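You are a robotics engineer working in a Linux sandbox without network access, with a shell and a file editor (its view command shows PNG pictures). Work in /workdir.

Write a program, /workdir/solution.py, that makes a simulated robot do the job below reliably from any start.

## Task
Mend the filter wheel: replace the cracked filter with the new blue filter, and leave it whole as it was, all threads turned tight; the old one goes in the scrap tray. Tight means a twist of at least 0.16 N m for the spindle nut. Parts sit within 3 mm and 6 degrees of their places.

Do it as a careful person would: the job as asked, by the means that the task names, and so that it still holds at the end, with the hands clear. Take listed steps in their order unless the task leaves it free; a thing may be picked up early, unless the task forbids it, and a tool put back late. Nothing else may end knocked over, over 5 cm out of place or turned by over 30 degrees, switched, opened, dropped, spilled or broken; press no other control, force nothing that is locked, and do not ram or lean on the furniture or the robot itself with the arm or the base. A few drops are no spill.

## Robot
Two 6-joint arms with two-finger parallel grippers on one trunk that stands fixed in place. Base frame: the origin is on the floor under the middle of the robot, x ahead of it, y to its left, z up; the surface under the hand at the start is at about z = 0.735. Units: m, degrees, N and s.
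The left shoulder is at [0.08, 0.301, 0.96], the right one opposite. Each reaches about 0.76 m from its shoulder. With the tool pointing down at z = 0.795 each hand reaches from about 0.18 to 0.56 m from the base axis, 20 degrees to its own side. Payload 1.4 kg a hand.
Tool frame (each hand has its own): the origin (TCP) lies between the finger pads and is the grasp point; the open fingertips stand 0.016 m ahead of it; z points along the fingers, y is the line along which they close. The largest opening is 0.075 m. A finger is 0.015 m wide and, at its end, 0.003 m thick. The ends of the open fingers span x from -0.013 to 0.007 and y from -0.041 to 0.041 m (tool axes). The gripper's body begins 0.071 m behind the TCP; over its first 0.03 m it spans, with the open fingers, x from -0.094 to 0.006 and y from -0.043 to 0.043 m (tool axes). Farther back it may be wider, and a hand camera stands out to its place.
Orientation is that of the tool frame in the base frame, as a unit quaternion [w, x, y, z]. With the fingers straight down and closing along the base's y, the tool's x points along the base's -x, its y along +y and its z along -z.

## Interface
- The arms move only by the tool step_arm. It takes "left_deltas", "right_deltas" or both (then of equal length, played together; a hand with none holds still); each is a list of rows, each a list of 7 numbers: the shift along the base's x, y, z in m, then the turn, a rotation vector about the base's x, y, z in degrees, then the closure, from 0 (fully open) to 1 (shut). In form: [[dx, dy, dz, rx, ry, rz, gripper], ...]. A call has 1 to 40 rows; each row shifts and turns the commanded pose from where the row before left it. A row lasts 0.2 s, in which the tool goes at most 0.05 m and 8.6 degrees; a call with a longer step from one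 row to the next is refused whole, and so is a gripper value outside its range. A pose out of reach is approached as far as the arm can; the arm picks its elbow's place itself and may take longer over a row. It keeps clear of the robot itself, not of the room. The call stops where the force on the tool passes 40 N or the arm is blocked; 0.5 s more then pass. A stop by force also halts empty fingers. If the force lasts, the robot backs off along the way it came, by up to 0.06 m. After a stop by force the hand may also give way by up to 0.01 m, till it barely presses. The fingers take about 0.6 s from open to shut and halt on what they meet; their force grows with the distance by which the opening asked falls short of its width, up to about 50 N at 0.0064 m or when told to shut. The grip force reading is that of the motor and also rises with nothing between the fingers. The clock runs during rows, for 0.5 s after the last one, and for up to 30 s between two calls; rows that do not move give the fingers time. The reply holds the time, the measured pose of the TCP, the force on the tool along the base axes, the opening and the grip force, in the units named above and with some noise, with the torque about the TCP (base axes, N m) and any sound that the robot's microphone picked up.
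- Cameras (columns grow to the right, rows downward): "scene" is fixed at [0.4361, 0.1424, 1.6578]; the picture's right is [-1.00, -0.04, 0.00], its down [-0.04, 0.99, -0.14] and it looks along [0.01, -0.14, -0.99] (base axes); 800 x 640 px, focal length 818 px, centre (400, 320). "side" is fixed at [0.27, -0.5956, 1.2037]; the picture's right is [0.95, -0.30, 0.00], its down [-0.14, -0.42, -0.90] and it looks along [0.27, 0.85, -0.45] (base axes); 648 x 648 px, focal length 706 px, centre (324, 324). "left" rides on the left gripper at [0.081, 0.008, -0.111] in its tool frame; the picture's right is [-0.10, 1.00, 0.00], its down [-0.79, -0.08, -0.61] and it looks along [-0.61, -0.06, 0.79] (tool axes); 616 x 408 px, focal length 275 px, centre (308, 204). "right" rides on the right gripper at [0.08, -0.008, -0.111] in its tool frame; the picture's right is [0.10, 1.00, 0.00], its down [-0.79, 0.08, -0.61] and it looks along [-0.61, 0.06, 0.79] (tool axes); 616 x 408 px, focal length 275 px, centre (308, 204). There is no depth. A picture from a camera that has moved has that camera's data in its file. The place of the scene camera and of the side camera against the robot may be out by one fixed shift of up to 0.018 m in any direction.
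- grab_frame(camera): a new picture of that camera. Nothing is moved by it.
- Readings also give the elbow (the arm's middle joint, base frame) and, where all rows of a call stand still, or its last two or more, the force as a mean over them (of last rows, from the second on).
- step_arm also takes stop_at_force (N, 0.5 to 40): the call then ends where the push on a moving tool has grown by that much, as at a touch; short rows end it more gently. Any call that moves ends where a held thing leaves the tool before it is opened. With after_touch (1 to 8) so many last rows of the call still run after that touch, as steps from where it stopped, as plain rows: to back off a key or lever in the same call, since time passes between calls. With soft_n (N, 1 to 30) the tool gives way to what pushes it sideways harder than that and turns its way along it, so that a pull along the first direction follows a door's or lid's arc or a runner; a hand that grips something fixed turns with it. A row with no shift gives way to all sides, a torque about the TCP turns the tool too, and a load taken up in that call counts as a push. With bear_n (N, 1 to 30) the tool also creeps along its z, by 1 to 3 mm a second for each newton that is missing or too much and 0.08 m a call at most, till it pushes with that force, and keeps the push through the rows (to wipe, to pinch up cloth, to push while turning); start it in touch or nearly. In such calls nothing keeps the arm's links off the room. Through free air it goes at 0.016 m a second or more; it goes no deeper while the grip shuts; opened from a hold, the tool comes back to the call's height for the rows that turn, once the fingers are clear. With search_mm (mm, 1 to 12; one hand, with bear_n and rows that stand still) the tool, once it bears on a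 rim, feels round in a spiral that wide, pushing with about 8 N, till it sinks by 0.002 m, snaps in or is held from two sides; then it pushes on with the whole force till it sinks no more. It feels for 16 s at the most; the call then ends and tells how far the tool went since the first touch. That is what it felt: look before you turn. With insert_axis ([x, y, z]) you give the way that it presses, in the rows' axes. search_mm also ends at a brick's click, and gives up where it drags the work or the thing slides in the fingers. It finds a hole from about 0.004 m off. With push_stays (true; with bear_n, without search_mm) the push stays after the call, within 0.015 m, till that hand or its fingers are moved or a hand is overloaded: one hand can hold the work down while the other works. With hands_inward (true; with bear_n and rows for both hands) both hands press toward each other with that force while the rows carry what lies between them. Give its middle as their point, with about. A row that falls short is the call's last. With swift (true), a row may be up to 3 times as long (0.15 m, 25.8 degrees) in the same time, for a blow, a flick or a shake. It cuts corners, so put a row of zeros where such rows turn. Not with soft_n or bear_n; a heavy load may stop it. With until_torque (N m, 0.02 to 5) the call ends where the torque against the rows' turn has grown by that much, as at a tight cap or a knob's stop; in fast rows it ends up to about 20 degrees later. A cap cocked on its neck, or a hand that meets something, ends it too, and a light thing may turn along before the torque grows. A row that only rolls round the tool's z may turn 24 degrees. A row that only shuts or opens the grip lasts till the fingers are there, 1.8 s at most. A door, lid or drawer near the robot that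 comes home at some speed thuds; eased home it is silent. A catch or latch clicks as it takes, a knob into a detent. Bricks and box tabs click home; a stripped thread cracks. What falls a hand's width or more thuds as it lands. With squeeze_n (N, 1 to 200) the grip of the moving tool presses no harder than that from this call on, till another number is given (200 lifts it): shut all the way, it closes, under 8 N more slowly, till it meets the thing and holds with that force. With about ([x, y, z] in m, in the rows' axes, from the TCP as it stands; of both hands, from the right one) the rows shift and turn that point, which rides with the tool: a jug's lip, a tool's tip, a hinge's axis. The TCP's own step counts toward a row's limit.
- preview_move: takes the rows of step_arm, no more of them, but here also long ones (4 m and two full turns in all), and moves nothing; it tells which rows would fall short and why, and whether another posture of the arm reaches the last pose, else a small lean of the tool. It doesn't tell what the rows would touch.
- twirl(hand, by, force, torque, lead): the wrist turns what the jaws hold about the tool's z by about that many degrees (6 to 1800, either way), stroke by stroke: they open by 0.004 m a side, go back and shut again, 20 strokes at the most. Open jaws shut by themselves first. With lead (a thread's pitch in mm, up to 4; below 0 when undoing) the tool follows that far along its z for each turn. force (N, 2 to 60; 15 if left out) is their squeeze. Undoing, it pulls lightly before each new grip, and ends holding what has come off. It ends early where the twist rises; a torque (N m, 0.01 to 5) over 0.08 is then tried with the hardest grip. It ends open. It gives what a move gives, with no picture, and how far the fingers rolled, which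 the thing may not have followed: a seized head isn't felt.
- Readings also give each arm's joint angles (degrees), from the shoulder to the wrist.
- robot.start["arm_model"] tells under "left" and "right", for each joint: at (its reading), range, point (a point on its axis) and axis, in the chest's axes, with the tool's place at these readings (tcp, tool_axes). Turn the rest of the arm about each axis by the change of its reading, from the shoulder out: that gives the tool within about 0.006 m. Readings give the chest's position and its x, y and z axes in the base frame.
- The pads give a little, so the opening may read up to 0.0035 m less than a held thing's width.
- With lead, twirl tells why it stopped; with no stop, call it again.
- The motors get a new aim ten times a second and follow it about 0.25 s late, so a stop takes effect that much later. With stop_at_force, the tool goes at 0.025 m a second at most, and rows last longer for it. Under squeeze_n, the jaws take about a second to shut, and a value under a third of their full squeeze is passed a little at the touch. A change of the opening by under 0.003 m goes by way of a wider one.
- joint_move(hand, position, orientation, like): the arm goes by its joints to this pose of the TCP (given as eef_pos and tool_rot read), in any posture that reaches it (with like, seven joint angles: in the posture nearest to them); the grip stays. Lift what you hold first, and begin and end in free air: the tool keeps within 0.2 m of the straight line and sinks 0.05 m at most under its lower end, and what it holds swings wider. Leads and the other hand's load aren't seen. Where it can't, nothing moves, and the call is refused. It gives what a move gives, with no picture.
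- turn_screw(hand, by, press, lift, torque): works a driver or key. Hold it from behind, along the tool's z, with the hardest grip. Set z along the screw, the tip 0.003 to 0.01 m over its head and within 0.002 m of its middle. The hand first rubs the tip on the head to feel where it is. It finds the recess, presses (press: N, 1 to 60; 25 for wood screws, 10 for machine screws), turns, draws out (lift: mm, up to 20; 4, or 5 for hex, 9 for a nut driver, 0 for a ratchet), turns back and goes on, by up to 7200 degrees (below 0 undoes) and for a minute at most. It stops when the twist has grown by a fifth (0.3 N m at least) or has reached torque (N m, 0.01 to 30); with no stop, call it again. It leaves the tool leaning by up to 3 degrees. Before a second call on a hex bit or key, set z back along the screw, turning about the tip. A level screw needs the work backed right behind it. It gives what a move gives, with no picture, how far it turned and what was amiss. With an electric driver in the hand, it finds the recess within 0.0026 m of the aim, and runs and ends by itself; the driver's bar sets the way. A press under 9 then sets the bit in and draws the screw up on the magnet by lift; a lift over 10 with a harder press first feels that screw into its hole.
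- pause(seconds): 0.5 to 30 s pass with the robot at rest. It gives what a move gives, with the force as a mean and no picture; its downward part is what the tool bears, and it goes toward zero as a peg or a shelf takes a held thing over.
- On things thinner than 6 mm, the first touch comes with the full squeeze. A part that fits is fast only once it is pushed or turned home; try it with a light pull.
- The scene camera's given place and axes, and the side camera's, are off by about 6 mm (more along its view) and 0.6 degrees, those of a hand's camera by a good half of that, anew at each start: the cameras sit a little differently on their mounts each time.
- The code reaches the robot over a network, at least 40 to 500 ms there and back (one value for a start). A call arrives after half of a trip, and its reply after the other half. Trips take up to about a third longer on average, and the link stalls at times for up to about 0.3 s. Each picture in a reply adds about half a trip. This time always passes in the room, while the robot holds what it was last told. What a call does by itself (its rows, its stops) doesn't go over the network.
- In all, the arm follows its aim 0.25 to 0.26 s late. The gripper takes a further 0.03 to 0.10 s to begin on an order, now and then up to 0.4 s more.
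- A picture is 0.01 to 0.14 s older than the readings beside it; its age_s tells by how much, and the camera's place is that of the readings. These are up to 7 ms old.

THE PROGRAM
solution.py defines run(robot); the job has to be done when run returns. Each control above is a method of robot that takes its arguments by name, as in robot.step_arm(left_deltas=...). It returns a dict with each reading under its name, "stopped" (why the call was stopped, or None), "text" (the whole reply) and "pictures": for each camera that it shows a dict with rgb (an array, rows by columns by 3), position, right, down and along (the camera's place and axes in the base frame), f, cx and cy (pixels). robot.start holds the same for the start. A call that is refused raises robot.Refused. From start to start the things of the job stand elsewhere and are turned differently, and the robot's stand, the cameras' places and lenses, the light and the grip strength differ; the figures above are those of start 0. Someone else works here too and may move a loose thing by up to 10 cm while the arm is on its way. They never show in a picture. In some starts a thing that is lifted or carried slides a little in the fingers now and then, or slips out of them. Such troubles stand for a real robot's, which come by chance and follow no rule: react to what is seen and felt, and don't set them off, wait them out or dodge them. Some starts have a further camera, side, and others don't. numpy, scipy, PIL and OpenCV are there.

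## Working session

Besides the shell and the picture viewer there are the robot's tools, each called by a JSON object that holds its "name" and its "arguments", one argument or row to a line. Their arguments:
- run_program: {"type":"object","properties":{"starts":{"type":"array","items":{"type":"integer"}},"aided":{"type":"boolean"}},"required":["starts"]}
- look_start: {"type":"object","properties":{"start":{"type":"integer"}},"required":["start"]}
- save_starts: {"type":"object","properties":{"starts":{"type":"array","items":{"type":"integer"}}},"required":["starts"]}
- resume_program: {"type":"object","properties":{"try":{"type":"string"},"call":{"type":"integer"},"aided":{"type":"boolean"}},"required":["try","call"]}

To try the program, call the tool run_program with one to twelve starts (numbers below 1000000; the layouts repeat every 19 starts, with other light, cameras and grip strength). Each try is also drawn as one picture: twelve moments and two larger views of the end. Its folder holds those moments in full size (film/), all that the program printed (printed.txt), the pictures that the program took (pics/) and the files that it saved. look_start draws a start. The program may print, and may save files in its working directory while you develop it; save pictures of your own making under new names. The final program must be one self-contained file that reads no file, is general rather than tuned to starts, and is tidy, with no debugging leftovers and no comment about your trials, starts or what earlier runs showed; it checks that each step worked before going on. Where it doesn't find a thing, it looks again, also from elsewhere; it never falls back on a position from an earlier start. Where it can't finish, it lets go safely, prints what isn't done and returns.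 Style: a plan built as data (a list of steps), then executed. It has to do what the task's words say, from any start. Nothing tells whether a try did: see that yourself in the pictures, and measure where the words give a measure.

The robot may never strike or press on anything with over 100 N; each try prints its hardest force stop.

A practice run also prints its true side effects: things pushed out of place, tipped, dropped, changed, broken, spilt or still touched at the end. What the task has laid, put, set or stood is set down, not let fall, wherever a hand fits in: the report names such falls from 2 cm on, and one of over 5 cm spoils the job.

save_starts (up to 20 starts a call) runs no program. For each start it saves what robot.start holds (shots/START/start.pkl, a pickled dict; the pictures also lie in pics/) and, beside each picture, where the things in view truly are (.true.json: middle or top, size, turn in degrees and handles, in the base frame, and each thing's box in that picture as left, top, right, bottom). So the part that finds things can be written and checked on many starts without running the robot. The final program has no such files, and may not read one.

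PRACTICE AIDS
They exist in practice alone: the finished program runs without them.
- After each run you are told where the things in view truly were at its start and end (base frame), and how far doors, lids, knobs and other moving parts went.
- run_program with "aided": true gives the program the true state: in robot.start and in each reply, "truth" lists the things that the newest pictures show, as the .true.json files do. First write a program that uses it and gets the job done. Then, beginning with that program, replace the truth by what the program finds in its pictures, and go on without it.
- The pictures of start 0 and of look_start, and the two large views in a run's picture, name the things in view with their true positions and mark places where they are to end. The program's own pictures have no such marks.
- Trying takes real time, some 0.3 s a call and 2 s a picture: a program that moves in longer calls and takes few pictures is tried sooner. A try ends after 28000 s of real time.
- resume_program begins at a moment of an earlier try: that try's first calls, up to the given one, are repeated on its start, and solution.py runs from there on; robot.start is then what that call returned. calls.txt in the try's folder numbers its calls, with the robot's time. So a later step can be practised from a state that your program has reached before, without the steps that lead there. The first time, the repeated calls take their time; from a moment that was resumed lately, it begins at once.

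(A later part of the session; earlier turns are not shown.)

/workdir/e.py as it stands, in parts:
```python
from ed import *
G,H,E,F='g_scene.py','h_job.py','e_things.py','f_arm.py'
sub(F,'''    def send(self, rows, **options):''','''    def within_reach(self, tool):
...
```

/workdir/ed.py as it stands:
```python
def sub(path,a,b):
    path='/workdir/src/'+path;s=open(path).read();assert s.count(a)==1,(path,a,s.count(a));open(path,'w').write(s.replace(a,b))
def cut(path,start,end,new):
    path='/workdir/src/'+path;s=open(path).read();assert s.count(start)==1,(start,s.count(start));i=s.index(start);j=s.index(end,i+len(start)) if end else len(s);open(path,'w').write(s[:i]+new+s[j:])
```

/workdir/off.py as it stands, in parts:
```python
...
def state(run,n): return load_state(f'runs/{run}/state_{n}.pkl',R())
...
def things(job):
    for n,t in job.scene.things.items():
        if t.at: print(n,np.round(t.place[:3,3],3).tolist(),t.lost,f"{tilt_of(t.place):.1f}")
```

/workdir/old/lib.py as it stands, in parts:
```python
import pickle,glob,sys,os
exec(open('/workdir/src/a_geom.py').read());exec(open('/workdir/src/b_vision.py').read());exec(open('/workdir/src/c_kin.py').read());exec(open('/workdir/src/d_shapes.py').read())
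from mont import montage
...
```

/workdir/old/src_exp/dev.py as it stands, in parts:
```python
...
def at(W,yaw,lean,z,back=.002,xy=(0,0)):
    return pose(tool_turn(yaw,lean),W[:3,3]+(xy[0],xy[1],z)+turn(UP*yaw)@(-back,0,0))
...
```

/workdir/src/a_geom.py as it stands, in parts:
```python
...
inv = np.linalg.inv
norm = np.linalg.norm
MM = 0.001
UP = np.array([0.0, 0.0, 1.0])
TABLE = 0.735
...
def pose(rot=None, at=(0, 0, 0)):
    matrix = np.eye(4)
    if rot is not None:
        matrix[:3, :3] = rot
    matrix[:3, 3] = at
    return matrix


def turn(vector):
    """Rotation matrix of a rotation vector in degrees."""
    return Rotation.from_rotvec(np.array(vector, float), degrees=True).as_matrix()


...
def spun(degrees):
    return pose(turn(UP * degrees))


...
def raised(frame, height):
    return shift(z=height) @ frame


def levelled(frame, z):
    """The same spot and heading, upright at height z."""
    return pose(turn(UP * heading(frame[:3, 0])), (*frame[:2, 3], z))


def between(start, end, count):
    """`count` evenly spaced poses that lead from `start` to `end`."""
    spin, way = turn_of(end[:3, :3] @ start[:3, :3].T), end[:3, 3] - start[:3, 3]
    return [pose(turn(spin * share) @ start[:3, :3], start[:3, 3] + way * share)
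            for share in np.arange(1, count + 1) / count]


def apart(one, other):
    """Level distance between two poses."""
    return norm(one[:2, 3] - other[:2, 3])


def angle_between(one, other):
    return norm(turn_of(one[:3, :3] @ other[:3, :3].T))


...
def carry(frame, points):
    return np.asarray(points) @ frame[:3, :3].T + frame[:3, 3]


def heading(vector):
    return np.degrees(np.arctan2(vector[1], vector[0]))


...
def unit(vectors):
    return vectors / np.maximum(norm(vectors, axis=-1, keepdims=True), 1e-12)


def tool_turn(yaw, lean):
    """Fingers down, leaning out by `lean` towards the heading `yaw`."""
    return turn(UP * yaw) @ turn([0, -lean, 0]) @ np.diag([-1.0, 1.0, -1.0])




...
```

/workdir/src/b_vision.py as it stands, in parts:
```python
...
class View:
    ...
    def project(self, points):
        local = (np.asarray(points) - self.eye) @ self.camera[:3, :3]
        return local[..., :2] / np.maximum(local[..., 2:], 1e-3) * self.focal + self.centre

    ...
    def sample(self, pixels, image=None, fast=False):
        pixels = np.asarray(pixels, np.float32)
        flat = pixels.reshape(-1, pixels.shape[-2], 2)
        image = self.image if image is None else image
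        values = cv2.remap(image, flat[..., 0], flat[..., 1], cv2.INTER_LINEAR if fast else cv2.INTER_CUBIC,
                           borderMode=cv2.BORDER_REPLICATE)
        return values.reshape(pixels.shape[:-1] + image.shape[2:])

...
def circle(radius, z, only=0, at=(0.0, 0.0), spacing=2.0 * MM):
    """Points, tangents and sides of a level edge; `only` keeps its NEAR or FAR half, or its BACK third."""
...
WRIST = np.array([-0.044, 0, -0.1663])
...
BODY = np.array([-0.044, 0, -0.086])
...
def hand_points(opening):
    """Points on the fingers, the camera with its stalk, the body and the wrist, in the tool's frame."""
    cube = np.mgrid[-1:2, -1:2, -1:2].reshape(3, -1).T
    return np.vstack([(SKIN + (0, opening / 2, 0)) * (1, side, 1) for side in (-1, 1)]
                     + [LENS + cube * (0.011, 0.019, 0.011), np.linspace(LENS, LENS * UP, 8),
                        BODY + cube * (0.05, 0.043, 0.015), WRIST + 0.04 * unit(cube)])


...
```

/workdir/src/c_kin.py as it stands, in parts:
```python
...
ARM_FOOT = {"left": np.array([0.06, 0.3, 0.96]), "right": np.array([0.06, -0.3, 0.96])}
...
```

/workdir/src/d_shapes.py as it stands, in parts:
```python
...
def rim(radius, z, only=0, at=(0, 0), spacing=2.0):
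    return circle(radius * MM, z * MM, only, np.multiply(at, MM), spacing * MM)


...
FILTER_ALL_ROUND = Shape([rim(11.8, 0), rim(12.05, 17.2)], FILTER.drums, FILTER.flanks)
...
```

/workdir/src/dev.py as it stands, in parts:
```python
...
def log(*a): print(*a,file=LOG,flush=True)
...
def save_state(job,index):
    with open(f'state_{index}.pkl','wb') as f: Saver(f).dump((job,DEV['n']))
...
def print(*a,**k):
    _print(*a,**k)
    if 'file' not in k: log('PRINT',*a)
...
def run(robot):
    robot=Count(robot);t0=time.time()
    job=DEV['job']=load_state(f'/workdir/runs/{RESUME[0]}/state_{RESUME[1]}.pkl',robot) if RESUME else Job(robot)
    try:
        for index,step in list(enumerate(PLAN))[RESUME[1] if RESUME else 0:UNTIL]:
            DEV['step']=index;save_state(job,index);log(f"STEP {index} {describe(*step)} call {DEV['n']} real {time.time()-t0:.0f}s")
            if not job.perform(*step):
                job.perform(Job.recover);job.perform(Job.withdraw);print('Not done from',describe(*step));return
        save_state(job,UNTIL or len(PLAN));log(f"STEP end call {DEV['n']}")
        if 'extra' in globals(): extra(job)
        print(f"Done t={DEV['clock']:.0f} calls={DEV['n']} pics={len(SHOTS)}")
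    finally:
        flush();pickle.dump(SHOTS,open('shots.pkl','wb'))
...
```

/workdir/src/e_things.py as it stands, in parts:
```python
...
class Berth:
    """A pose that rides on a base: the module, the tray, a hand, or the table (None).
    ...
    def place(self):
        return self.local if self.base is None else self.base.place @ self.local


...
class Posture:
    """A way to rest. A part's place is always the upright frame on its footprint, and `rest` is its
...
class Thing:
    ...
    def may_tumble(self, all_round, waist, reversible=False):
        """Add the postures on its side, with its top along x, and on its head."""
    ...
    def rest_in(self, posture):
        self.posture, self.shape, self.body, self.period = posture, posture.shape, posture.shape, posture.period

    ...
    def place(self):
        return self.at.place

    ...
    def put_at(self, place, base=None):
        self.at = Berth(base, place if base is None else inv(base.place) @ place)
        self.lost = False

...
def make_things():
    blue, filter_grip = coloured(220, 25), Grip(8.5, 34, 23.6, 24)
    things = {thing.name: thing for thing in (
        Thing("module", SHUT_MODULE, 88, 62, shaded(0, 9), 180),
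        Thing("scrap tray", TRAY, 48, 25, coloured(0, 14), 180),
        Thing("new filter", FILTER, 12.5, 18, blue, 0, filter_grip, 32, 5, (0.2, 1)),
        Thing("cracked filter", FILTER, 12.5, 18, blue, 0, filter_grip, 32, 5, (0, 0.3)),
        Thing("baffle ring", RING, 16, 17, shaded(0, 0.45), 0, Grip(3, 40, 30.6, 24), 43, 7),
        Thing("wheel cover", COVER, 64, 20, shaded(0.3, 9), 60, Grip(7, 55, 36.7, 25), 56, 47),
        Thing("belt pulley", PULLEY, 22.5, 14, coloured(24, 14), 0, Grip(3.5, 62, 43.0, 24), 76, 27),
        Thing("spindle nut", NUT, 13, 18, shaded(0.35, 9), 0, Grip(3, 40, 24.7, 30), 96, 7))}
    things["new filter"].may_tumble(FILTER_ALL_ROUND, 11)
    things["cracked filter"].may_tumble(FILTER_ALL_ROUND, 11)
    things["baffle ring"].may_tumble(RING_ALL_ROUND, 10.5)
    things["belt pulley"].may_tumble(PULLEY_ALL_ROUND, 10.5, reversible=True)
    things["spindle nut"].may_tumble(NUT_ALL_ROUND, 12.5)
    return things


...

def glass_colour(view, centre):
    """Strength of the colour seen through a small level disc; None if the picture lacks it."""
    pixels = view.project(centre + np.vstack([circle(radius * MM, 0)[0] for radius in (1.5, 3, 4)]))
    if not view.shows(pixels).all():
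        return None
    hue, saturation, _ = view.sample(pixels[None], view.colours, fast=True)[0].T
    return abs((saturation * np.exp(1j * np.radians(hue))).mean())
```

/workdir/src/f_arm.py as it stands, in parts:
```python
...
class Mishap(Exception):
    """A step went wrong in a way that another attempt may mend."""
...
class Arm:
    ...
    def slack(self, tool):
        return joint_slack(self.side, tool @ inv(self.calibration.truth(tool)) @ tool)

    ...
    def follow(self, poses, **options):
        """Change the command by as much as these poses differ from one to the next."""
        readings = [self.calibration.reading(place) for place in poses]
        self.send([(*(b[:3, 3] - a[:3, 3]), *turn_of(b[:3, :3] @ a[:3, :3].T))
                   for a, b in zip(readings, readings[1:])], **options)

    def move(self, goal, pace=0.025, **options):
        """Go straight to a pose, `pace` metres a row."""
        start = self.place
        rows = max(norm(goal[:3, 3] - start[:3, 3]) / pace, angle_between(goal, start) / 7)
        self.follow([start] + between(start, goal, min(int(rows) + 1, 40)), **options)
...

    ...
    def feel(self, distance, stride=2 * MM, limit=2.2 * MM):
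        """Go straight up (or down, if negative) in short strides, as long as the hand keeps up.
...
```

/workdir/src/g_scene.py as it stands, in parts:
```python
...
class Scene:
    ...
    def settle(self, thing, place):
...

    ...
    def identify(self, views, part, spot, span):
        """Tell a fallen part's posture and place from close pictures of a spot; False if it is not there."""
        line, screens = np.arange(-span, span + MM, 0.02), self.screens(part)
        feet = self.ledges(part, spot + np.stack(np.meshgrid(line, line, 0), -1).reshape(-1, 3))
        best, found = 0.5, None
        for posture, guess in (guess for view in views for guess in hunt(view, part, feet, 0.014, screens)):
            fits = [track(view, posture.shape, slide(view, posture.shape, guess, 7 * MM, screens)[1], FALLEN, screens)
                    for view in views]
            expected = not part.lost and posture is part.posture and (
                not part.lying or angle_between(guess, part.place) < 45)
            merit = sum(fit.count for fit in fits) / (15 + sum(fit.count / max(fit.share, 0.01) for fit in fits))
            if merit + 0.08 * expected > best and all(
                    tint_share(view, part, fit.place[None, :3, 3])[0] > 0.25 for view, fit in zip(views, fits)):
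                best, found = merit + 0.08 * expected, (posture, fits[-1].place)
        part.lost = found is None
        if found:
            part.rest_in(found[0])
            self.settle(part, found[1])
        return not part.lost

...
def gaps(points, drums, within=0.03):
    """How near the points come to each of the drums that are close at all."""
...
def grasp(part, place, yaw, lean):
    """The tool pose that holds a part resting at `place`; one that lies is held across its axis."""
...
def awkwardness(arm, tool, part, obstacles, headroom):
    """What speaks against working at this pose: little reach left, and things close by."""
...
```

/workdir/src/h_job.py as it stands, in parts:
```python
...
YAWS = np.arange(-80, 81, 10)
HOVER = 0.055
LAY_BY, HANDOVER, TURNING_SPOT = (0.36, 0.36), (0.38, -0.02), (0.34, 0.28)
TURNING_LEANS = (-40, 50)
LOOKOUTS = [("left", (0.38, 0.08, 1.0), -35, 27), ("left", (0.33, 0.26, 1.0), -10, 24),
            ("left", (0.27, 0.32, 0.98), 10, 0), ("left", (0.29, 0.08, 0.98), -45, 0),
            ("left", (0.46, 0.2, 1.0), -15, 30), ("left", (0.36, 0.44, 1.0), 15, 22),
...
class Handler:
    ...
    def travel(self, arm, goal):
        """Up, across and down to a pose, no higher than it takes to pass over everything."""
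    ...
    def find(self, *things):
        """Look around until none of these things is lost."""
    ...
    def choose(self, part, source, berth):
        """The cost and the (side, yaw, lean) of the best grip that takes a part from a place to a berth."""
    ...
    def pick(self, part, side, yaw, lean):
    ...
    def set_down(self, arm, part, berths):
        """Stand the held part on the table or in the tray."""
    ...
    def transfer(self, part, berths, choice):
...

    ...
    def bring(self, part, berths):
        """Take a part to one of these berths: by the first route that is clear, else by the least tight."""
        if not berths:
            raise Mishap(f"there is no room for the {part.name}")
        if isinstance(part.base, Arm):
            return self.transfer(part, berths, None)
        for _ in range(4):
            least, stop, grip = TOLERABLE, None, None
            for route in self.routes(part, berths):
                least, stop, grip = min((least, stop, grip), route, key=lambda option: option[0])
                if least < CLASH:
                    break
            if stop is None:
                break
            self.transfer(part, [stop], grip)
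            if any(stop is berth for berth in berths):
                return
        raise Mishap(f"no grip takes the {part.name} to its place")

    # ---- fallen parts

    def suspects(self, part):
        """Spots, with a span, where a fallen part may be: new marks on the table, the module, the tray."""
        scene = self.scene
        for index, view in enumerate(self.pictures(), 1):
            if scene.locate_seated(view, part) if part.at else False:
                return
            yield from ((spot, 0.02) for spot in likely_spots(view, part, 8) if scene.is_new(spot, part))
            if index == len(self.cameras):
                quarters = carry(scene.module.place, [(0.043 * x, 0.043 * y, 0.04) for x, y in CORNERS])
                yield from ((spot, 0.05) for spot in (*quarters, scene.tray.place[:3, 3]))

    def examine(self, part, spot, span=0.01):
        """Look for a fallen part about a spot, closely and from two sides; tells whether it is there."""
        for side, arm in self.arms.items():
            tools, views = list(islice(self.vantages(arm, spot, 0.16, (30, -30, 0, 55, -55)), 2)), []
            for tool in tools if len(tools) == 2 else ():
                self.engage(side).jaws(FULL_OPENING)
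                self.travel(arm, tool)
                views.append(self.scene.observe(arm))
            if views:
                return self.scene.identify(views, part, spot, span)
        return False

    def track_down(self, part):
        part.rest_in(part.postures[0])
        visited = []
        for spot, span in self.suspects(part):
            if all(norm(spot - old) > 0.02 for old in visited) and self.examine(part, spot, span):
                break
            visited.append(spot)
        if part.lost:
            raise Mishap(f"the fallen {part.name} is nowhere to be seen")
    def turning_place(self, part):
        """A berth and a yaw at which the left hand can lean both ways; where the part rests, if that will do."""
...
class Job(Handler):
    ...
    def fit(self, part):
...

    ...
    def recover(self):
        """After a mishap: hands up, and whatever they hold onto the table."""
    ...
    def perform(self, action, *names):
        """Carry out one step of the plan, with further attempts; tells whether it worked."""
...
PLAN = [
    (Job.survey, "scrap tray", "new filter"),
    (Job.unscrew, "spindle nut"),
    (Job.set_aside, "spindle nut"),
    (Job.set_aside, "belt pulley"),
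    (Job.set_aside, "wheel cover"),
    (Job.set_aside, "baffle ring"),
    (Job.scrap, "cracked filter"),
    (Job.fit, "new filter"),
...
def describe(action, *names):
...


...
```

{"name": "run_program", "arguments": {
  "starts": [5,24,43,62,81,119,10,1],
  "aided": true
}}

```text
start 5: the program ran to its end; ended at 63 s after 36 calls; force stops 0; side effects: none; picture: runs/032_start5/film.png
truly, at the start (base frame, m): filter module middle [0.541, 0.162, 0.786], turned -86.0 degrees; blue filter middle [0.76, 0.084, 0.744], turned 83.0 degrees; baffle ring middle [0.496, 0.159, 0.786], turned -86.0 degrees; teal filter middle [0.521, 0.121, 0.776], turned -86.0 degrees; baffle ring middle [0.521, 0.121, 0.786], turned -86.0 degrees; green filter middle [0.566, 0.124, 0.776], turned -86.0 degrees; baffle ring middle [0.566, 0.124, 0.786], turned -86.0 degrees; yellow filter middle [0.586, 0.165, 0.776], turned -86.0 degrees; baffle ring middle [0.586, 0.165, 0.786], turned -86.0 degrees; red filter middle [0.561, 0.202, 0.776], turned -86.0 degrees; baffle ring middle [0.561, 0.202, 0.786], turned -86.0 degrees; purple filter middle [0.516, 0.199, 0.776], turned -86.0 degrees; baffle ring middle [0.516, 0.199, 0.786], turned -86.0 degrees; wheel cover middle [0.541, 0.162, 0.801], turned -86.0 degrees; belt pulley middle [0.541, 0.162, 0.818], turned -86.0 degrees; spindle nut middle [0.541, 0.162, 0.834], turned -86.0 degrees
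truly, at the end (base frame, m): filter module middle [0.541, 0.162, 0.786], turned -86.0 degrees; blue filter middle [0.76, 0.084, 0.744], turned 83.0 degrees; baffle ring middle [0.496, 0.159, 0.786], turned -86.0 degrees; teal filter middle [0.521, 0.121, 0.776], turned -86.0 degrees; baffle ring middle [0.521, 0.121, 0.786], turned -86.0 degrees; green filter middle [0.566, 0.124, 0.776], turned -86.0 degrees; baffle ring middle [0.566, 0.124, 0.786], turned -86.0 degrees; yellow filter middle [0.586, 0.165, 0.776], turned -86.0 degrees; baffle ring middle [0.586, 0.165, 0.786], turned -86.0 degrees; red filter middle [0.561, 0.202, 0.776], turned -86.0 degrees; baffle ring middle [0.561, 0.202, 0.786], turned -86.0 degrees; purple filter middle [0.516, 0.199, 0.776], turned -86.0 degrees; baffle ring middle [0.516, 0.199, 0.786], turned -86.0 degrees; wheel cover middle [0.541, 0.162, 0.801], turned -86.0 degrees; belt pulley middle [0.541, 0.162, 0.818], turned -86.0 degrees; spindle nut middle [0.541, 0.162, 0.834], turned -86.0 degrees
lean read 57.08334679688643 true 62.07650059635495
45 59.8 0.63 out35.0 side3.9 up-44.4 z736
36 50.4 0.61 out21.7 side4.3 up-43.9 z737
30 44.0 0.67 out14.8 side4.3 up-44.2 z737
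25 37.6 0.85 out12.7 side3.0 up-41.9 z737
21 34.1 0.68 out11.4 side3.1 up-42.1 z736
Done t=63 calls=36 pics=9

start 24: the program ran to its end; ended at 58 s after 36 calls; force stops 0; side effects: none; picture: runs/032_start24/film.png
truly, at the start (base frame, m): filter module middle [0.541, 0.162, 0.786], turned -86.0 degrees; blue filter middle [0.76, 0.084, 0.744], turned 83.0 degrees; baffle ring middle [0.496, 0.159, 0.786], turned -86.0 degrees; teal filter middle [0.521, 0.121, 0.776], turned -86.0 degrees; baffle ring middle [0.521, 0.121, 0.786], turned -86.0 degrees; green filter middle [0.566, 0.124, 0.776], turned -86.0 degrees; baffle ring middle [0.566, 0.124, 0.786], turned -86.0 degrees; yellow filter middle [0.586, 0.165, 0.776], turned -86.0 degrees; baffle ring middle [0.586, 0.165, 0.786], turned -86.0 degrees; red filter middle [0.561, 0.202, 0.776], turned -86.0 degrees; baffle ring middle [0.561, 0.202, 0.786], turned -86.0 degrees; purple filter middle [0.516, 0.199, 0.776], turned -86.0 degrees; baffle ring middle [0.516, 0.199, 0.786], turned -86.0 degrees; wheel cover middle [0.541, 0.162, 0.801], turned -86.0 degrees; belt pulley middle [0.541, 0.162, 0.818], turned -86.0 degrees; spindle nut middle [0.541, 0.162, 0.834], turned -86.0 degrees
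truly, at the end (base frame, m): filter module middle [0.541, 0.162, 0.786], turned -86.0 degrees; blue filter middle [0.76, 0.084, 0.744], turned 83.0 degrees; baffle ring middle [0.496, 0.159, 0.786], turned -86.0 degrees; teal filter middle [0.521, 0.121, 0.776], turned -86.0 degrees; baffle ring middle [0.521, 0.121, 0.786], turned -86.0 degrees; green filter middle [0.566, 0.124, 0.776], turned -86.0 degrees; baffle ring middle [0.566, 0.124, 0.786], turned -86.0 degrees; yellow filter middle [0.586, 0.165, 0.776], turned -86.0 degrees; baffle ring middle [0.586, 0.165, 0.786], turned -86.0 degrees; red filter middle [0.561, 0.202, 0.776], turned -86.0 degrees; baffle ring middle [0.561, 0.202, 0.786], turned -86.0 degrees; purple filter middle [0.516, 0.199, 0.776], turned -86.0 degrees; baffle ring middle [0.516, 0.199, 0.786], turned -86.0 degrees; wheel cover middle [0.541, 0.162, 0.801], turned -86.0 degrees; belt pulley middle [0.541, 0.162, 0.818], turned -86.0 degrees; spindle nut middle [0.541, 0.162, 0.834], turned -86.0 degrees
lean read 57.61148826502739 true 62.2001435312433
45 57.1 0.71 out30.6 side2.4 up-48.5 z733
36 47.3 0.88 out17.7 side3.6 up-48.8 z734
30 41.3 0.74 out12.2 side4.1 up-48.9 z733
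25 35.3 0.84 out10.1 side3.8 up-45.2 z734
21 28.1 0.74 out14.3 side3.2 up-41.9 z733
Done t=58 calls=36 pics=9

start 43: the program ran to its end; ended at 63 s after 36 calls; force stops 0; side effects: none; picture: runs/032_start43/film.png
truly, at the start (base frame, m): filter module middle [0.541, 0.162, 0.786], turned -86.0 degrees; blue filter middle [0.76, 0.084, 0.744], turned 83.0 degrees; baffle ring middle [0.496, 0.159, 0.786], turned -86.0 degrees; teal filter middle [0.521, 0.121, 0.776], turned -86.0 degrees; baffle ring middle [0.521, 0.121, 0.786], turned -86.0 degrees; green filter middle [0.566, 0.124, 0.776], turned -86.0 degrees; baffle ring middle [0.566, 0.124, 0.786], turned -86.0 degrees; yellow filter middle [0.586, 0.165, 0.776], turned -86.0 degrees; baffle ring middle [0.586, 0.165, 0.786], turned -86.0 degrees; red filter middle [0.561, 0.202, 0.776], turned -86.0 degrees; baffle ring middle [0.561, 0.202, 0.786], turned -86.0 degrees; purple filter middle [0.516, 0.199, 0.776], turned -86.0 degrees; baffle ring middle [0.516, 0.199, 0.786], turned -86.0 degrees; wheel cover middle [0.541, 0.162, 0.801], turned -86.0 degrees; belt pulley middle [0.541, 0.162, 0.818], turned -86.0 degrees; spindle nut middle [0.541, 0.162, 0.834], turned -86.0 degrees
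truly, at the end (base frame, m): filter module middle [0.541, 0.162, 0.786], turned -86.0 degrees; blue filter middle [0.76, 0.084, 0.744], turned 83.0 degrees; baffle ring middle [0.496, 0.159, 0.786], turned -86.0 degrees; teal filter middle [0.521, 0.121, 0.776], turned -86.0 degrees; baffle ring middle [0.521, 0.121, 0.786], turned -86.0 degrees; green filter middle [0.566, 0.124, 0.776], turned -86.0 degrees; baffle ring middle [0.566, 0.124, 0.786], turned -86.0 degrees; yellow filter middle [0.586, 0.165, 0.776], turned -86.0 degrees; baffle ring middle [0.586, 0.165, 0.786], turned -86.0 degrees; red filter middle [0.561, 0.202, 0.776], turned -86.0 degrees; baffle ring middle [0.561, 0.202, 0.786], turned -86.0 degrees; purple filter middle [0.516, 0.199, 0.776], turned -86.0 degrees; baffle ring middle [0.516, 0.199, 0.786], turned -86.0 degrees; wheel cover middle [0.541, 0.162, 0.801], turned -86.0 degrees; belt pulley middle [0.541, 0.162, 0.818], turned -86.0 degrees; spindle nut middle [0.541, 0.162, 0.834], turned -86.0 degrees
lean read 57.334178812723295 true 62.14890883627427
45 56.9 0.79 out31.3 side2.6 up-45.3 z735
36 47.9 0.90 out18.4 side3.3 up-44.7 z737
30 41.7 0.88 out12.4 side3.2 up-44.8 z737
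25 35.3 0.94 out10.4 side1.7 up-42.9 z736
21 29.3 0.89 out13.6 side1.3 up-36.3 z737
Done t=63 calls=36 pics=9

start 62: the program ran to its end; ended at 69 s after 36 calls; force stops 0; side effects: none; picture: runs/032_start62/film.png
truly, at the start (base frame, m): filter module middle [0.541, 0.162, 0.786], turned -86.0 degrees; blue filter middle [0.76, 0.084, 0.744], turned 83.0 degrees; baffle ring middle [0.496, 0.159, 0.786], turned -86.0 degrees; teal filter middle [0.521, 0.121, 0.776], turned -86.0 degrees; baffle ring middle [0.521, 0.121, 0.786], turned -86.0 degrees; green filter middle [0.566, 0.124, 0.776], turned -86.0 degrees; baffle ring middle [0.566, 0.124, 0.786], turned -86.0 degrees; yellow filter middle [0.586, 0.165, 0.776], turned -86.0 degrees; baffle ring middle [0.586, 0.165, 0.786], turned -86.0 degrees; red filter middle [0.561, 0.202, 0.776], turned -86.0 degrees; baffle ring middle [0.561, 0.202, 0.786], turned -86.0 degrees; purple filter middle [0.516, 0.199, 0.776], turned -86.0 degrees; baffle ring middle [0.516, 0.199, 0.786], turned -86.0 degrees; wheel cover middle [0.541, 0.162, 0.801], turned -86.0 degrees; belt pulley middle [0.541, 0.162, 0.818], turned -86.0 degrees; spindle nut middle [0.541, 0.162, 0.834], turned -86.0 degrees
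truly, at the end (base frame, m): filter module middle [0.541, 0.162, 0.786], turned -86.0 degrees; blue filter middle [0.76, 0.084, 0.744], turned 83.0 degrees; baffle ring middle [0.496, 0.159, 0.786], turned -86.0 degrees; teal filter middle [0.521, 0.121, 0.776], turned -86.0 degrees; baffle ring middle [0.521, 0.121, 0.786], turned -86.0 degrees; green filter middle [0.566, 0.124, 0.776], turned -86.0 degrees; baffle ring middle [0.566, 0.124, 0.786], turned -86.0 degrees; yellow filter middle [0.586, 0.165, 0.776], turned -86.0 degrees; baffle ring middle [0.586, 0.165, 0.786], turned -86.0 degrees; red filter middle [0.561, 0.202, 0.776], turned -86.0 degrees; baffle ring middle [0.561, 0.202, 0.786], turned -86.0 degrees; purple filter middle [0.516, 0.199, 0.776], turned -86.0 degrees; baffle ring middle [0.516, 0.199, 0.786], turned -86.0 degrees; wheel cover middle [0.541, 0.162, 0.801], turned -86.0 degrees; belt pulley middle [0.541, 0.162, 0.818], turned -86.0 degrees; spindle nut middle [0.541, 0.162, 0.834], turned -86.0 degrees
lean read 57.18311099326391 true 62.06660957020662
45 58.7 0.83 out37.4 side-4.2 up-46.5 z737
36 49.2 0.73 out23.5 side-3.6 up-46.1 z737
30 44.1 0.77 out17.9 side-3.6 up-44.2 z738
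25 39.1 0.79 out14.5 side-3.7 up-43.5 z738
21 36.0 0.80 out13.3 side-3.6 up-41.6 z738
Done t=69 calls=36 pics=9

start 81: the program ran to its end; ended at 69 s after 36 calls; force stops 0; side effects: none; picture: runs/032_start81/film.png
truly, at the start (base frame, m): filter module middle [0.541, 0.162, 0.786], turned -86.0 degrees; blue filter middle [0.76, 0.084, 0.744], turned 83.0 degrees; baffle ring middle [0.496, 0.159, 0.786], turned -86.0 degrees; teal filter middle [0.521, 0.121, 0.776], turned -86.0 degrees; baffle ring middle [0.521, 0.121, 0.786], turned -86.0 degrees; green filter middle [0.566, 0.124, 0.776], turned -86.0 degrees; baffle ring middle [0.566, 0.124, 0.786], turned -86.0 degrees; yellow filter middle [0.586, 0.165, 0.776], turned -86.0 degrees; baffle ring middle [0.586, 0.165, 0.786], turned -86.0 degrees; red filter middle [0.561, 0.202, 0.776], turned -86.0 degrees; baffle ring middle [0.561, 0.202, 0.786], turned -86.0 degrees; purple filter middle [0.516, 0.199, 0.776], turned -86.0 degrees; baffle ring middle [0.516, 0.199, 0.786], turned -86.0 degrees; wheel cover middle [0.541, 0.162, 0.801], turned -86.0 degrees; belt pulley middle [0.541, 0.162, 0.818], turned -86.0 degrees; spindle nut middle [0.541, 0.162, 0.834], turned -86.0 degrees
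truly, at the end (base frame, m): filter module middle [0.541, 0.162, 0.786], turned -86.0 degrees; blue filter middle [0.76, 0.084, 0.744], turned 83.0 degrees; baffle ring middle [0.496, 0.159, 0.786], turned -86.0 degrees; teal filter middle [0.521, 0.121, 0.776], turned -86.0 degrees; baffle ring middle [0.521, 0.121, 0.786], turned -86.0 degrees; green filter middle [0.566, 0.124, 0.776], turned -86.0 degrees; baffle ring middle [0.566, 0.124, 0.786], turned -86.0 degrees; yellow filter middle [0.586, 0.165, 0.776], turned -86.0 degrees; baffle ring middle [0.586, 0.165, 0.786], turned -86.0 degrees; red filter middle [0.561, 0.202, 0.776], turned -86.0 degrees; baffle ring middle [0.561, 0.202, 0.786], turned -86.0 degrees; purple filter middle [0.516, 0.199, 0.776], turned -86.0 degrees; baffle ring middle [0.516, 0.199, 0.786], turned -86.0 degrees; wheel cover middle [0.541, 0.162, 0.801], turned -86.0 degrees; belt pulley middle [0.541, 0.162, 0.818], turned -86.0 degrees; spindle nut middle [0.541, 0.162, 0.834], turned -86.0 degrees
lean read 57.127164694660436 true 61.97052703245885
45 57.7 0.67 out33.6 side3.6 up-47.1 z735
36 48.9 0.71 out22.2 side4.3 up-46.1 z735
30 41.5 0.62 out12.9 side6.5 up-43.8 z737
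25 35.7 0.72 out12.4 side5.8 up-41.6 z736
21 33.1 0.68 out12.1 side5.9 up-41.4 z736
Done t=69 calls=36 pics=9

start 119: the program ran to its end; ended at 63 s after 36 calls; force stops 0; side effects: none; picture: runs/032_start119/film.png
truly, at the start (base frame, m): filter module middle [0.541, 0.162, 0.786], turned -86.0 degrees; blue filter middle [0.76, 0.084, 0.744], turned 83.0 degrees; baffle ring middle [0.496, 0.159, 0.786], turned -86.0 degrees; teal filter middle [0.521, 0.121, 0.776], turned -86.0 degrees; baffle ring middle [0.521, 0.121, 0.786], turned -86.0 degrees; green filter middle [0.566, 0.124, 0.776], turned -86.0 degrees; baffle ring middle [0.566, 0.124, 0.786], turned -86.0 degrees; yellow filter middle [0.586, 0.165, 0.776], turned -86.0 degrees; baffle ring middle [0.586, 0.165, 0.786], turned -86.0 degrees; red filter middle [0.561, 0.202, 0.776], turned -86.0 degrees; baffle ring middle [0.561, 0.202, 0.786], turned -86.0 degrees; purple filter middle [0.516, 0.199, 0.776], turned -86.0 degrees; baffle ring middle [0.516, 0.199, 0.786], turned -86.0 degrees; wheel cover middle [0.541, 0.162, 0.801], turned -86.0 degrees; belt pulley middle [0.541, 0.162, 0.818], turned -86.0 degrees; spindle nut middle [0.541, 0.162, 0.834], turned -86.0 degrees
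truly, at the end (base frame, m): filter module middle [0.541, 0.162, 0.786], turned -86.0 degrees; blue filter middle [0.76, 0.084, 0.744], turned 83.0 degrees; baffle ring middle [0.496, 0.159, 0.786], turned -86.0 degrees; teal filter middle [0.521, 0.121, 0.776], turned -86.0 degrees; baffle ring middle [0.521, 0.121, 0.786], turned -86.0 degrees; green filter middle [0.566, 0.124, 0.776], turned -86.0 degrees; baffle ring middle [0.566, 0.124, 0.786], turned -86.0 degrees; yellow filter middle [0.586, 0.165, 0.776], turned -86.0 degrees; baffle ring middle [0.586, 0.165, 0.786], turned -86.0 degrees; red filter middle [0.561, 0.202, 0.776], turned -86.0 degrees; baffle ring middle [0.561, 0.202, 0.786], turned -86.0 degrees; purple filter middle [0.516, 0.199, 0.776], turned -86.0 degrees; baffle ring middle [0.516, 0.199, 0.786], turned -86.0 degrees; wheel cover middle [0.541, 0.162, 0.801], turned -86.0 degrees; belt pulley middle [0.541, 0.162, 0.818], turned -86.0 degrees; spindle nut middle [0.541, 0.162, 0.834], turned -86.0 degrees
lean read 57.269263425791195 true 61.95995337251894
45 56.7 0.76 out32.0 side-0.7 up-48.3 z734
36 47.5 0.88 out19.3 side1.0 up-45.6 z736
30 40.0 0.77 out12.5 side1.3 up-47.3 z735
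25 33.7 0.85 out12.2 side-0.1 up-42.7 z735
21 28.9 0.86 out14.5 side-0.6 up-38.2 z737
Done t=63 calls=36 pics=9

start 10: the program ran to its end; ended at 97 s after 78 calls; force stops 0; side effects: none; picture: runs/032_start10/film.png
truly, at the start (base frame, m): filter module middle [0.517, 0.167, 0.786], turned -118.0 degrees; blue filter middle [0.643, -0.03, 0.744], turned 171.0 degrees; baffle ring middle [0.478, 0.188, 0.786], turned -118.0 degrees; teal filter middle [0.479, 0.143, 0.776], turned -118.0 degrees; baffle ring middle [0.479, 0.143, 0.786], turned -118.0 degrees; green filter middle [0.519, 0.122, 0.776], turned -118.0 degrees; baffle ring middle [0.519, 0.122, 0.786], turned -118.0 degrees; yellow filter middle [0.557, 0.146, 0.776], turned -118.0 degrees; baffle ring middle [0.557, 0.146, 0.786], turned -118.0 degrees; red filter middle [0.555, 0.191, 0.776], turned -118.0 degrees; baffle ring middle [0.555, 0.191, 0.786], turned -118.0 degrees; purple filter middle [0.516, 0.212, 0.776], turned -118.0 degrees; baffle ring middle [0.516, 0.212, 0.786], turned -118.0 degrees; wheel cover middle [0.517, 0.167, 0.801], turned -118.0 degrees; belt pulley middle [0.517, 0.167, 0.818], turned -118.0 degrees; spindle nut middle [0.517, 0.167, 0.834], turned -118.0 degrees
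truly, at the end (base frame, m): filter module middle [0.517, 0.167, 0.786], turned -118.0 degrees; blue filter middle [0.638, -0.029, 0.744], turned 177.0 degrees; baffle ring middle [0.478, 0.188, 0.786], turned -118.0 degrees; teal filter middle [0.479, 0.143, 0.776], turned -118.0 degrees; baffle ring middle [0.479, 0.143, 0.786], turned -118.0 degrees; green filter middle [0.519, 0.122, 0.776], turned -118.0 degrees; baffle ring middle [0.519, 0.122, 0.786], turned -118.0 degrees; yellow filter middle [0.557, 0.146, 0.776], turned -118.0 degrees; baffle ring middle [0.557, 0.146, 0.786], turned -118.0 degrees; red filter middle [0.555, 0.191, 0.776], turned -118.0 degrees; baffle ring middle [0.555, 0.191, 0.786], turned -118.0 degrees; purple filter middle [0.516, 0.212, 0.776], turned -118.0 degrees; baffle ring middle [0.516, 0.212, 0.786], turned -118.0 degrees; wheel cover middle [0.517, 0.167, 0.801], turned -118.0 degrees; belt pulley middle [0.517, 0.167, 0.818], turned -118.0 degrees; spindle nut middle [0.517, 0.167, 0.834], turned -118.0 degrees
d 0 lean 40 felt False 0.80 out-0.4 side-0.2 up-1.8 z741 [([0.644, -0.031], 0)]
    0.80 out1.0 side-0.4 up-2.2 z740 [([0.64, -0.028], 0)] 
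    0.87 out3.0 side-0.3 up-2.0 z740 [([0.635, -0.025], 0)] 
  up 0.84 out5.7 side-0.3 up-27.8 z741 [([0.634, -0.025], 0)]
d -0.005 lean 40 felt False 0.87 out4.8 side-0.3 up-1.7 z740 [([0.636, -0.026], 0)]
    0.82 out5.2 side-0.1 up-1.0 z741 [([0.633, -0.024], 6)] 
    0.55 out36.3 side-28.6 up-26.2 z715 [([0.628, -0.021], 34)] 
  up 0.88 out24.1 side-1.9 up-25.0 z741 [([0.637, -0.027], 0)]
d -0.008 lean 40 felt False 0.91 out8.4 side0.1 up-1.7 z741 [([0.639, -0.028], 0)]
    0.53 out44.0 side-31.8 up-30.2 z711 [([0.635, -0.026], 24)] 
    0.90 out25.8 side-2.8 up5.1 z741 [([0.638, -0.029], 0)] 
  up 0.90 out24.6 side-2.8 up-27.7 z741 [([0.638, -0.029], 0)]
Done t=97 calls=78 pics=25

start 1: the program ran to its end; ended at 90 s after 79 calls; force stops 0; side effects: none; picture: runs/032_start1/film.png
truly, at the start (base frame, m): filter module middle [0.514, 0.092, 0.786], turned -55.0 degrees; blue filter middle [0.579, -0.062, 0.744], turned -6.0 degrees; baffle ring middle [0.477, 0.066, 0.786], turned -55.0 degrees; teal filter middle [0.518, 0.047, 0.776], turned -55.0 degrees; baffle ring middle [0.518, 0.047, 0.786], turned -55.0 degrees; green filter middle [0.555, 0.072, 0.776], turned -55.0 degrees; baffle ring middle [0.555, 0.072, 0.786], turned -55.0 degrees; yellow filter middle [0.551, 0.117, 0.776], turned -55.0 degrees; baffle ring middle [0.551, 0.117, 0.786], turned -55.0 degrees; red filter middle [0.51, 0.136, 0.776], turned -55.0 degrees; baffle ring middle [0.51, 0.136, 0.786], turned -55.0 degrees; purple filter middle [0.473, 0.111, 0.776], turned -55.0 degrees; baffle ring middle [0.473, 0.111, 0.786], turned -55.0 degrees; wheel cover middle [0.514, 0.092, 0.801], turned -55.0 degrees; belt pulley middle [0.514, 0.092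, 0.818], turned -55.0 degrees; spindle nut middle [0.514, 0.092, 0.834], turned -55.0 degrees
truly, at the end (base frame, m): filter module middle [0.514, 0.092, 0.786], turned -55.0 degrees; blue filter middle [0.574, -0.055, 0.744], turned -25.0 degrees; baffle ring middle [0.477, 0.066, 0.786], turned -55.0 degrees; teal filter middle [0.518, 0.047, 0.776], turned -55.0 degrees; baffle ring middle [0.518, 0.047, 0.786], turned -55.0 degrees; green filter middle [0.555, 0.072, 0.776], turned -55.0 degrees; baffle ring middle [0.555, 0.072, 0.786], turned -55.0 degrees; yellow filter middle [0.551, 0.117, 0.776], turned -55.0 degrees; baffle ring middle [0.551, 0.117, 0.786], turned -55.0 degrees; red filter middle [0.51, 0.136, 0.776], turned -55.0 degrees; baffle ring middle [0.51, 0.136, 0.786], turned -55.0 degrees; purple filter middle [0.473, 0.111, 0.776], turned -55.0 degrees; baffle ring middle [0.473, 0.111, 0.786], turned -55.0 degrees; wheel cover middle [0.514, 0.092, 0.801], turned -55.0 degrees; belt pulley middle [0.514, 0.092, 0.818], turned -55.0 degrees; spindle nut middle [0.514, 0.092, 0.834], turned -55.0 degrees
d 0 lean 32 felt False 0.79 out0.6 side-0.3 up-2.6 z738 [([0.58, -0.063], 0)]
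    0.81 out1.2 side0.0 up-2.7 z738 [([0.578, -0.06], 0)] 
    0.81 out2.2 side0.6 up-2.4 z737 [([0.574, -0.056], 0)] 
  up 0.84 out6.3 side0.4 up-26.4 z738 [([0.573, -0.055], 0)]
d -0.005 lean 30 felt False 0.80 out6.0 side-1.2 up-2.5 z738 [([0.575, -0.055], 0)]
    0.85 out6.1 side-0.9 up-2.1 z737 [([0.572, -0.052], 1)] 
    0.55 out31.1 side-26.2 up-33.2 z707 [([0.567, -0.049], 21)] 
  up 0.89 out14.4 side-0.0 up-28.5 z738 [([0.57, -0.049], 0)]
d -0.008 lean 30 felt False 0.83 out7.2 side-2.2 up-2.8 z737 [([0.571, -0.051], 0)]
    0.52 out9.1 side-2.5 up-0.7 z739 [([0.57, -0.049], 17)] 
    0.89 out32.6 side-6.3 up2.9 z738 [([0.574, -0.055], 0)] 
  up 0.89 out32.1 side-4.0 up-26.5 z738 [([0.574, -0.055], 0)]
Done t=90 calls=79 pics=25
```

```bash
cd /workdir && rm -rf old/src_032 && cp -r src old/src_032 && python3 - <<'E'
from ed import *
sub('e_things.py','''    things["cracked filter"].may_tumble(FILTER_ALL_ROUND, 11)''','''    things["cracked filter"].may_tumble(FILTER_ALL_ROUND, 11, reversible=True)''')
sub('e_things.py','''def glass_colour(view, centre):''','''def grooved(view, centre):
    """Whether the thin dark ring that marks a filter's upper face shows round this point."""
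    rings = np.multiply.outer(np.arange(8, 11.6, 0.25) * MM, circle(1, 0, spacing=0.17)[0])
    level = np.log(view.sample(view.project(centre + rings), view.rgb.astype(np.float32)).mean(2) + 9)
    return np.median((np.minimum(level[:-8], level[8:]) - level[4:-4]).max(0)) > 0.02


def glass_colour(view, centre):''')
sub('g_scene.py','''                best, found = merit + 0.08 * expected, (posture, fits[-1].place)
        part.lost = found is None
        if found:
            part.rest_in(found[0])
            self.settle(part, found[1])
        return not part.lost''','''                best, found = merit + 0.08 * expected, (posture, fits)
        part.lost = found is None
        if found:
            posture, fits = found
            part.rest_in(posture)
            self.settle(part, fits[-1].place)
            if part is self.things["new filter"] and not part.lying:
                faces = [carry(fit.place, UP * part.height * MM) for fit in fits]
                part.rest_in(part.postures[0 if any(map(grooved, views, faces)) else -1])
        return not part.lost''')
sub('b_vision.py','''                        BODY + cube * (0.05, 0.043, 0.015), WRIST + 0.04 * unit(cube)])''','''                        BODY + cube * (0.05, 0.043, 0.015), WRIST + 0.04 * unit(cube)])''') if False else None
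sub('h_job.py','''            if stop is None:
                break
            self.transfer(part, [stop], grip)
            if any(stop is berth for berth in berths):
                return
        raise Mishap(f"no grip takes the {part.name} to its place")
''','''            if stop is None:
                self.rake(part)
                continue
            self.transfer(part, [stop], grip)
            if any(stop is berth for berth in berths):
                return
        raise Mishap(f"no grip takes the {part.name} to its place")

    # ---- parts out of reach

    def sweeps(self, arm, cover, part):
        """Ways to sweep a part nearer with the cover held on edge: the hand's path, and where the part ends."""
        edge = carry(cover.at.local, rim(cover.radius, 4, spacing=4)[0])
        points, drums = np.vstack([hand_points(arm.opening), edge]), np.vstack(self.scene.obstacles(part))
        out = unit((part.place[:3, 3] - ARM_FOOT[arm.side]) * (1, 1, 0))
        for roll in (90, -90):
            hand = pose(tool_turn(heading(out), RAKING_LEAN)) @ spun(roll)
            way = unit((hand @ cover.at.local)[:3, 2] * (1, 1, 0))
            along, aside = unit(out - way * (out @ way)), unit(way - out * (out @ way))
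            touch = part.place[:3, 3] - way * part.radius * MM - min(carry(hand, edge), key=lambda point: point[2])
            while arm.slack(pose(at=touch - 0.022 * aside) @ hand) < 5:
                touch = touch - along * MM
            for length in (0.06, 0.08, 0.1, 0.12):
                path = [pose(at=touch + offset + 3 * MM * UP) @ hand
                        for offset in (-0.022 * aside, 0.008 * aside, 0.008 * aside + length * way)]
                if all(gaps(carry(tool, points), drums).min(initial=1) > 0.005
                       for tool in path[:2] + between(*path[1:], 8)):
                    yield path, Berth(None, pose(at=way * length) @ part.place)

    def rake(self, part):
        """Draw a part that no grip reaches towards the left arm, with the wheel cover."""
        cover, arm = self.scene.things["wheel cover"], self.arms["left"]
        if part is cover or part.base or cover.base or apart(part.place, pose(at=ARM_FOOT["left"])) > RAKING_REACH:
            raise Mishap(f"the {part.name} is out of reach")
        self.find(cover)
        obstacles, rest = self.scene.obstacles(cover), cover.at
        yaw = min(YAWS, key=lambda yaw: awkwardness(arm, grasp(cover, rest.place, yaw, RAKING_GRIP), cover,
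                                                    obstacles, HOVER))
        self.pick(cover, "left", yaw, RAKING_GRIP)
        path, end = min(self.sweeps(arm, cover, part), default=(None, None),
                        key=lambda sweep: self.choose(part, sweep[1], sweep[1])[0])
        if path is None:
            raise Mishap(f"there is no room to rake the {part.name} in")
        self.travel(arm, raised(path[0], 0.03))
        arm.move(raised(path[0], 0.014), 0.004)
        if arm.feel(-0.03, limit=3 * MM):
            raise Mishap("the wheel cover met no table")
        arm.follow([raised(path[0], -4 * MM), path[0]] + between(*path[:2], 8) + between(*path[1:], 24)
                   + between(path[2], between(path[2], path[1], 8)[0], 3))
        part.put_at(end.place)
        self.set_down(arm, cover, [rest])
        part.lost = True
        self.find(part)
''')
sub('h_job.py','''TURNING_LEANS = (-40, 50)
''','''TURNING_LEANS = (-40, 50)
RAKING_GRIP, RAKING_LEAN, RAKING_REACH = 48, 68, 0.76
''')
E
cat > x_lay.py <<'E'
def lay(job,part):
    """dev: upright -> lying -> inverted, by the reverse quarter turn; pictures at each stage"""
    sc=job.scene
    for target in (1,2):
        if target>=len(part.postures): break
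        for attempt in range(3):
          try:
            if part.upright:
                job.find(part)
                up=part.postures[0];part.rest_in(part.postures[-1 if len(part.postures)>2 else 0])
                if len(part.postures)==2: part.rest_in(Posture(up.shape,up.rest,0,10.5))
                berth,yaw=job.turning_place(part);part.rest_in(up)
                if berth is not part.at: job.bring(part,[berth])
                part.rest_in(Posture(up.shape,up.rest,0,float(np.round(-part.postures[1].rest[0,3]/MM,1))))
                part.put_at(pose(turn(UP*yaw),part.place[:3,3]));berth=Berth(None,levelled(part.place,TABLE),keyed=True)
                try: arm=job.pick(part,'left',yaw,50)
                finally: part.rest_in(up)
            else:
                yaw=heading(part.place[:3,0]);berth=Berth(None,levelled(part.place,TABLE),keyed=True)
                arm=job.pick(part,'left',yaw,50)
            break
          except Mishap as m: print('retry',m);job.recover()
        else: raise Mishap('lay')
        P=part.postures[target];part.put_at(part.place@part.posture.rest@inv(P.rest),arm);part.rest_in(P)
        job.set_down(arm,part,[berth]);part.fallen=True
        keep=part.at;log('LAID',part.name,target)
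        part.lost=True;ok=job.examine(part,keep.place[:3,3])
        print('laid',part.name,target,'seen',ok and part.postures.index(part.posture),ok and (part.place-keep.place)[:3,3]*1e3,ok and round(angle_between(part.place,keep.place)),truth_of(part,keep))
        if not ok or part.posture is not P or part.lying and angle_between(part.place,keep.place)>45: part.at=keep;part.lost=False;part.rest_in(P)
def truth_of(part,keep):
    T=[t for t in DEV['truth'] if part.name.split()[-1] in t['name'] and 'module' not in t['name']]
    t=min(T,key=lambda t:norm(np.array(t['centre'][:2])-keep.place[:2,3]),default=None)
    return t and (t['centre'],t['tilt'])
def extra(job):
    far=norm(job.scene.things['new filter'].place[:2,3]-ARM_FOOT['left'][:2])>.71 and job.scene.things['new filter'].place[1,3]>0
    if far:
        for index,step in list(enumerate(PLAN))[UNTIL:]:
            DEV['step']=index;save_state(job,index);log(f"STEP {index} {describe(*step)} call {DEV['n']}")
            if not job.perform(*step): return print('Not done from',describe(*step))
        return
    for name in NAMES:
        part=job.scene.things[name];log('STEP lay',name,'call',DEV['n'])
        try:
            lay(job,part)
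            print('rescued',name,job.perform(Job.rescue,name),truth_of(part,part.at))
        except Mishap as m: print('lay failed',name,m);job.recover()
NAMES=['spindle nut','baffle ring','belt pulley','new filter']
E
sh build.sh None 6 x_lay.py; python3 - <<'E'
from off import *
job=state('027_start97',7);j5=state('027_start100',1);things(job)
# rough offline trial of the sweep in the far layout
sc=j5.scene;arm=j5.arms['left'];cover=sc.things['wheel cover'];p=sc.things['new filter']
for n in ('spindle nut','belt pulley','baffle ring','cracked filter'): sc.things[n].lost=True
cover.put_at(pose(None,(.36,.36,TABLE)));ob=sc.obstacles(cover)
print([round(awkwardness(arm,grasp(cover,cover.place,y,48),cover,ob,HOVER),1) for y in YAWS])
cover.at=Berth(arm,inv(grasp(cover,cover.place,0,48))@cover.place);arm.opening=.0367
for path,end in j5.sweeps(arm,cover,p):
    print([t[:3,3] for t in path],[round(arm.slack(t),1) for t in path],end.place[:2,3],j5.choose(p,end,end), 'cover',(path[1]@cover.at.local)[:3,3],norm((path[1]@cover.at.local)[:2,3]-p.place[:2,3]))
E
```

```text
module [0.526, 0.177, 0.735] False 0.0
scrap tray [0.425, -0.07, 0.735] False 0.0
new filter [0.578, -0.074, 0.735] False 0.0
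cracked filter [0.424, -0.071, 0.741] False 0.0
baffle ring [0.431, 0.4, 0.736] False 0.0
wheel cover [0.3, 0.249, 0.733] False 0.0
belt pulley [0.379, 0.06, 0.735] False 0.0
spindle nut [0.361, 0.36, 0.736] False 0.0
[inf, np.float64(10.9), np.float64(9.1), np.float64(8.8), np.float64(8.6), np.float64(8.4), np.float64(8.2), np.float64(8.1), np.float64(8.4), np.float64(8.6), np.float64(8.6), np.float64(8.2), np.float64(8.2), np.float64(8.3), np.float64(8.5), np.float64(8.7), np.float64(9.0)]
```

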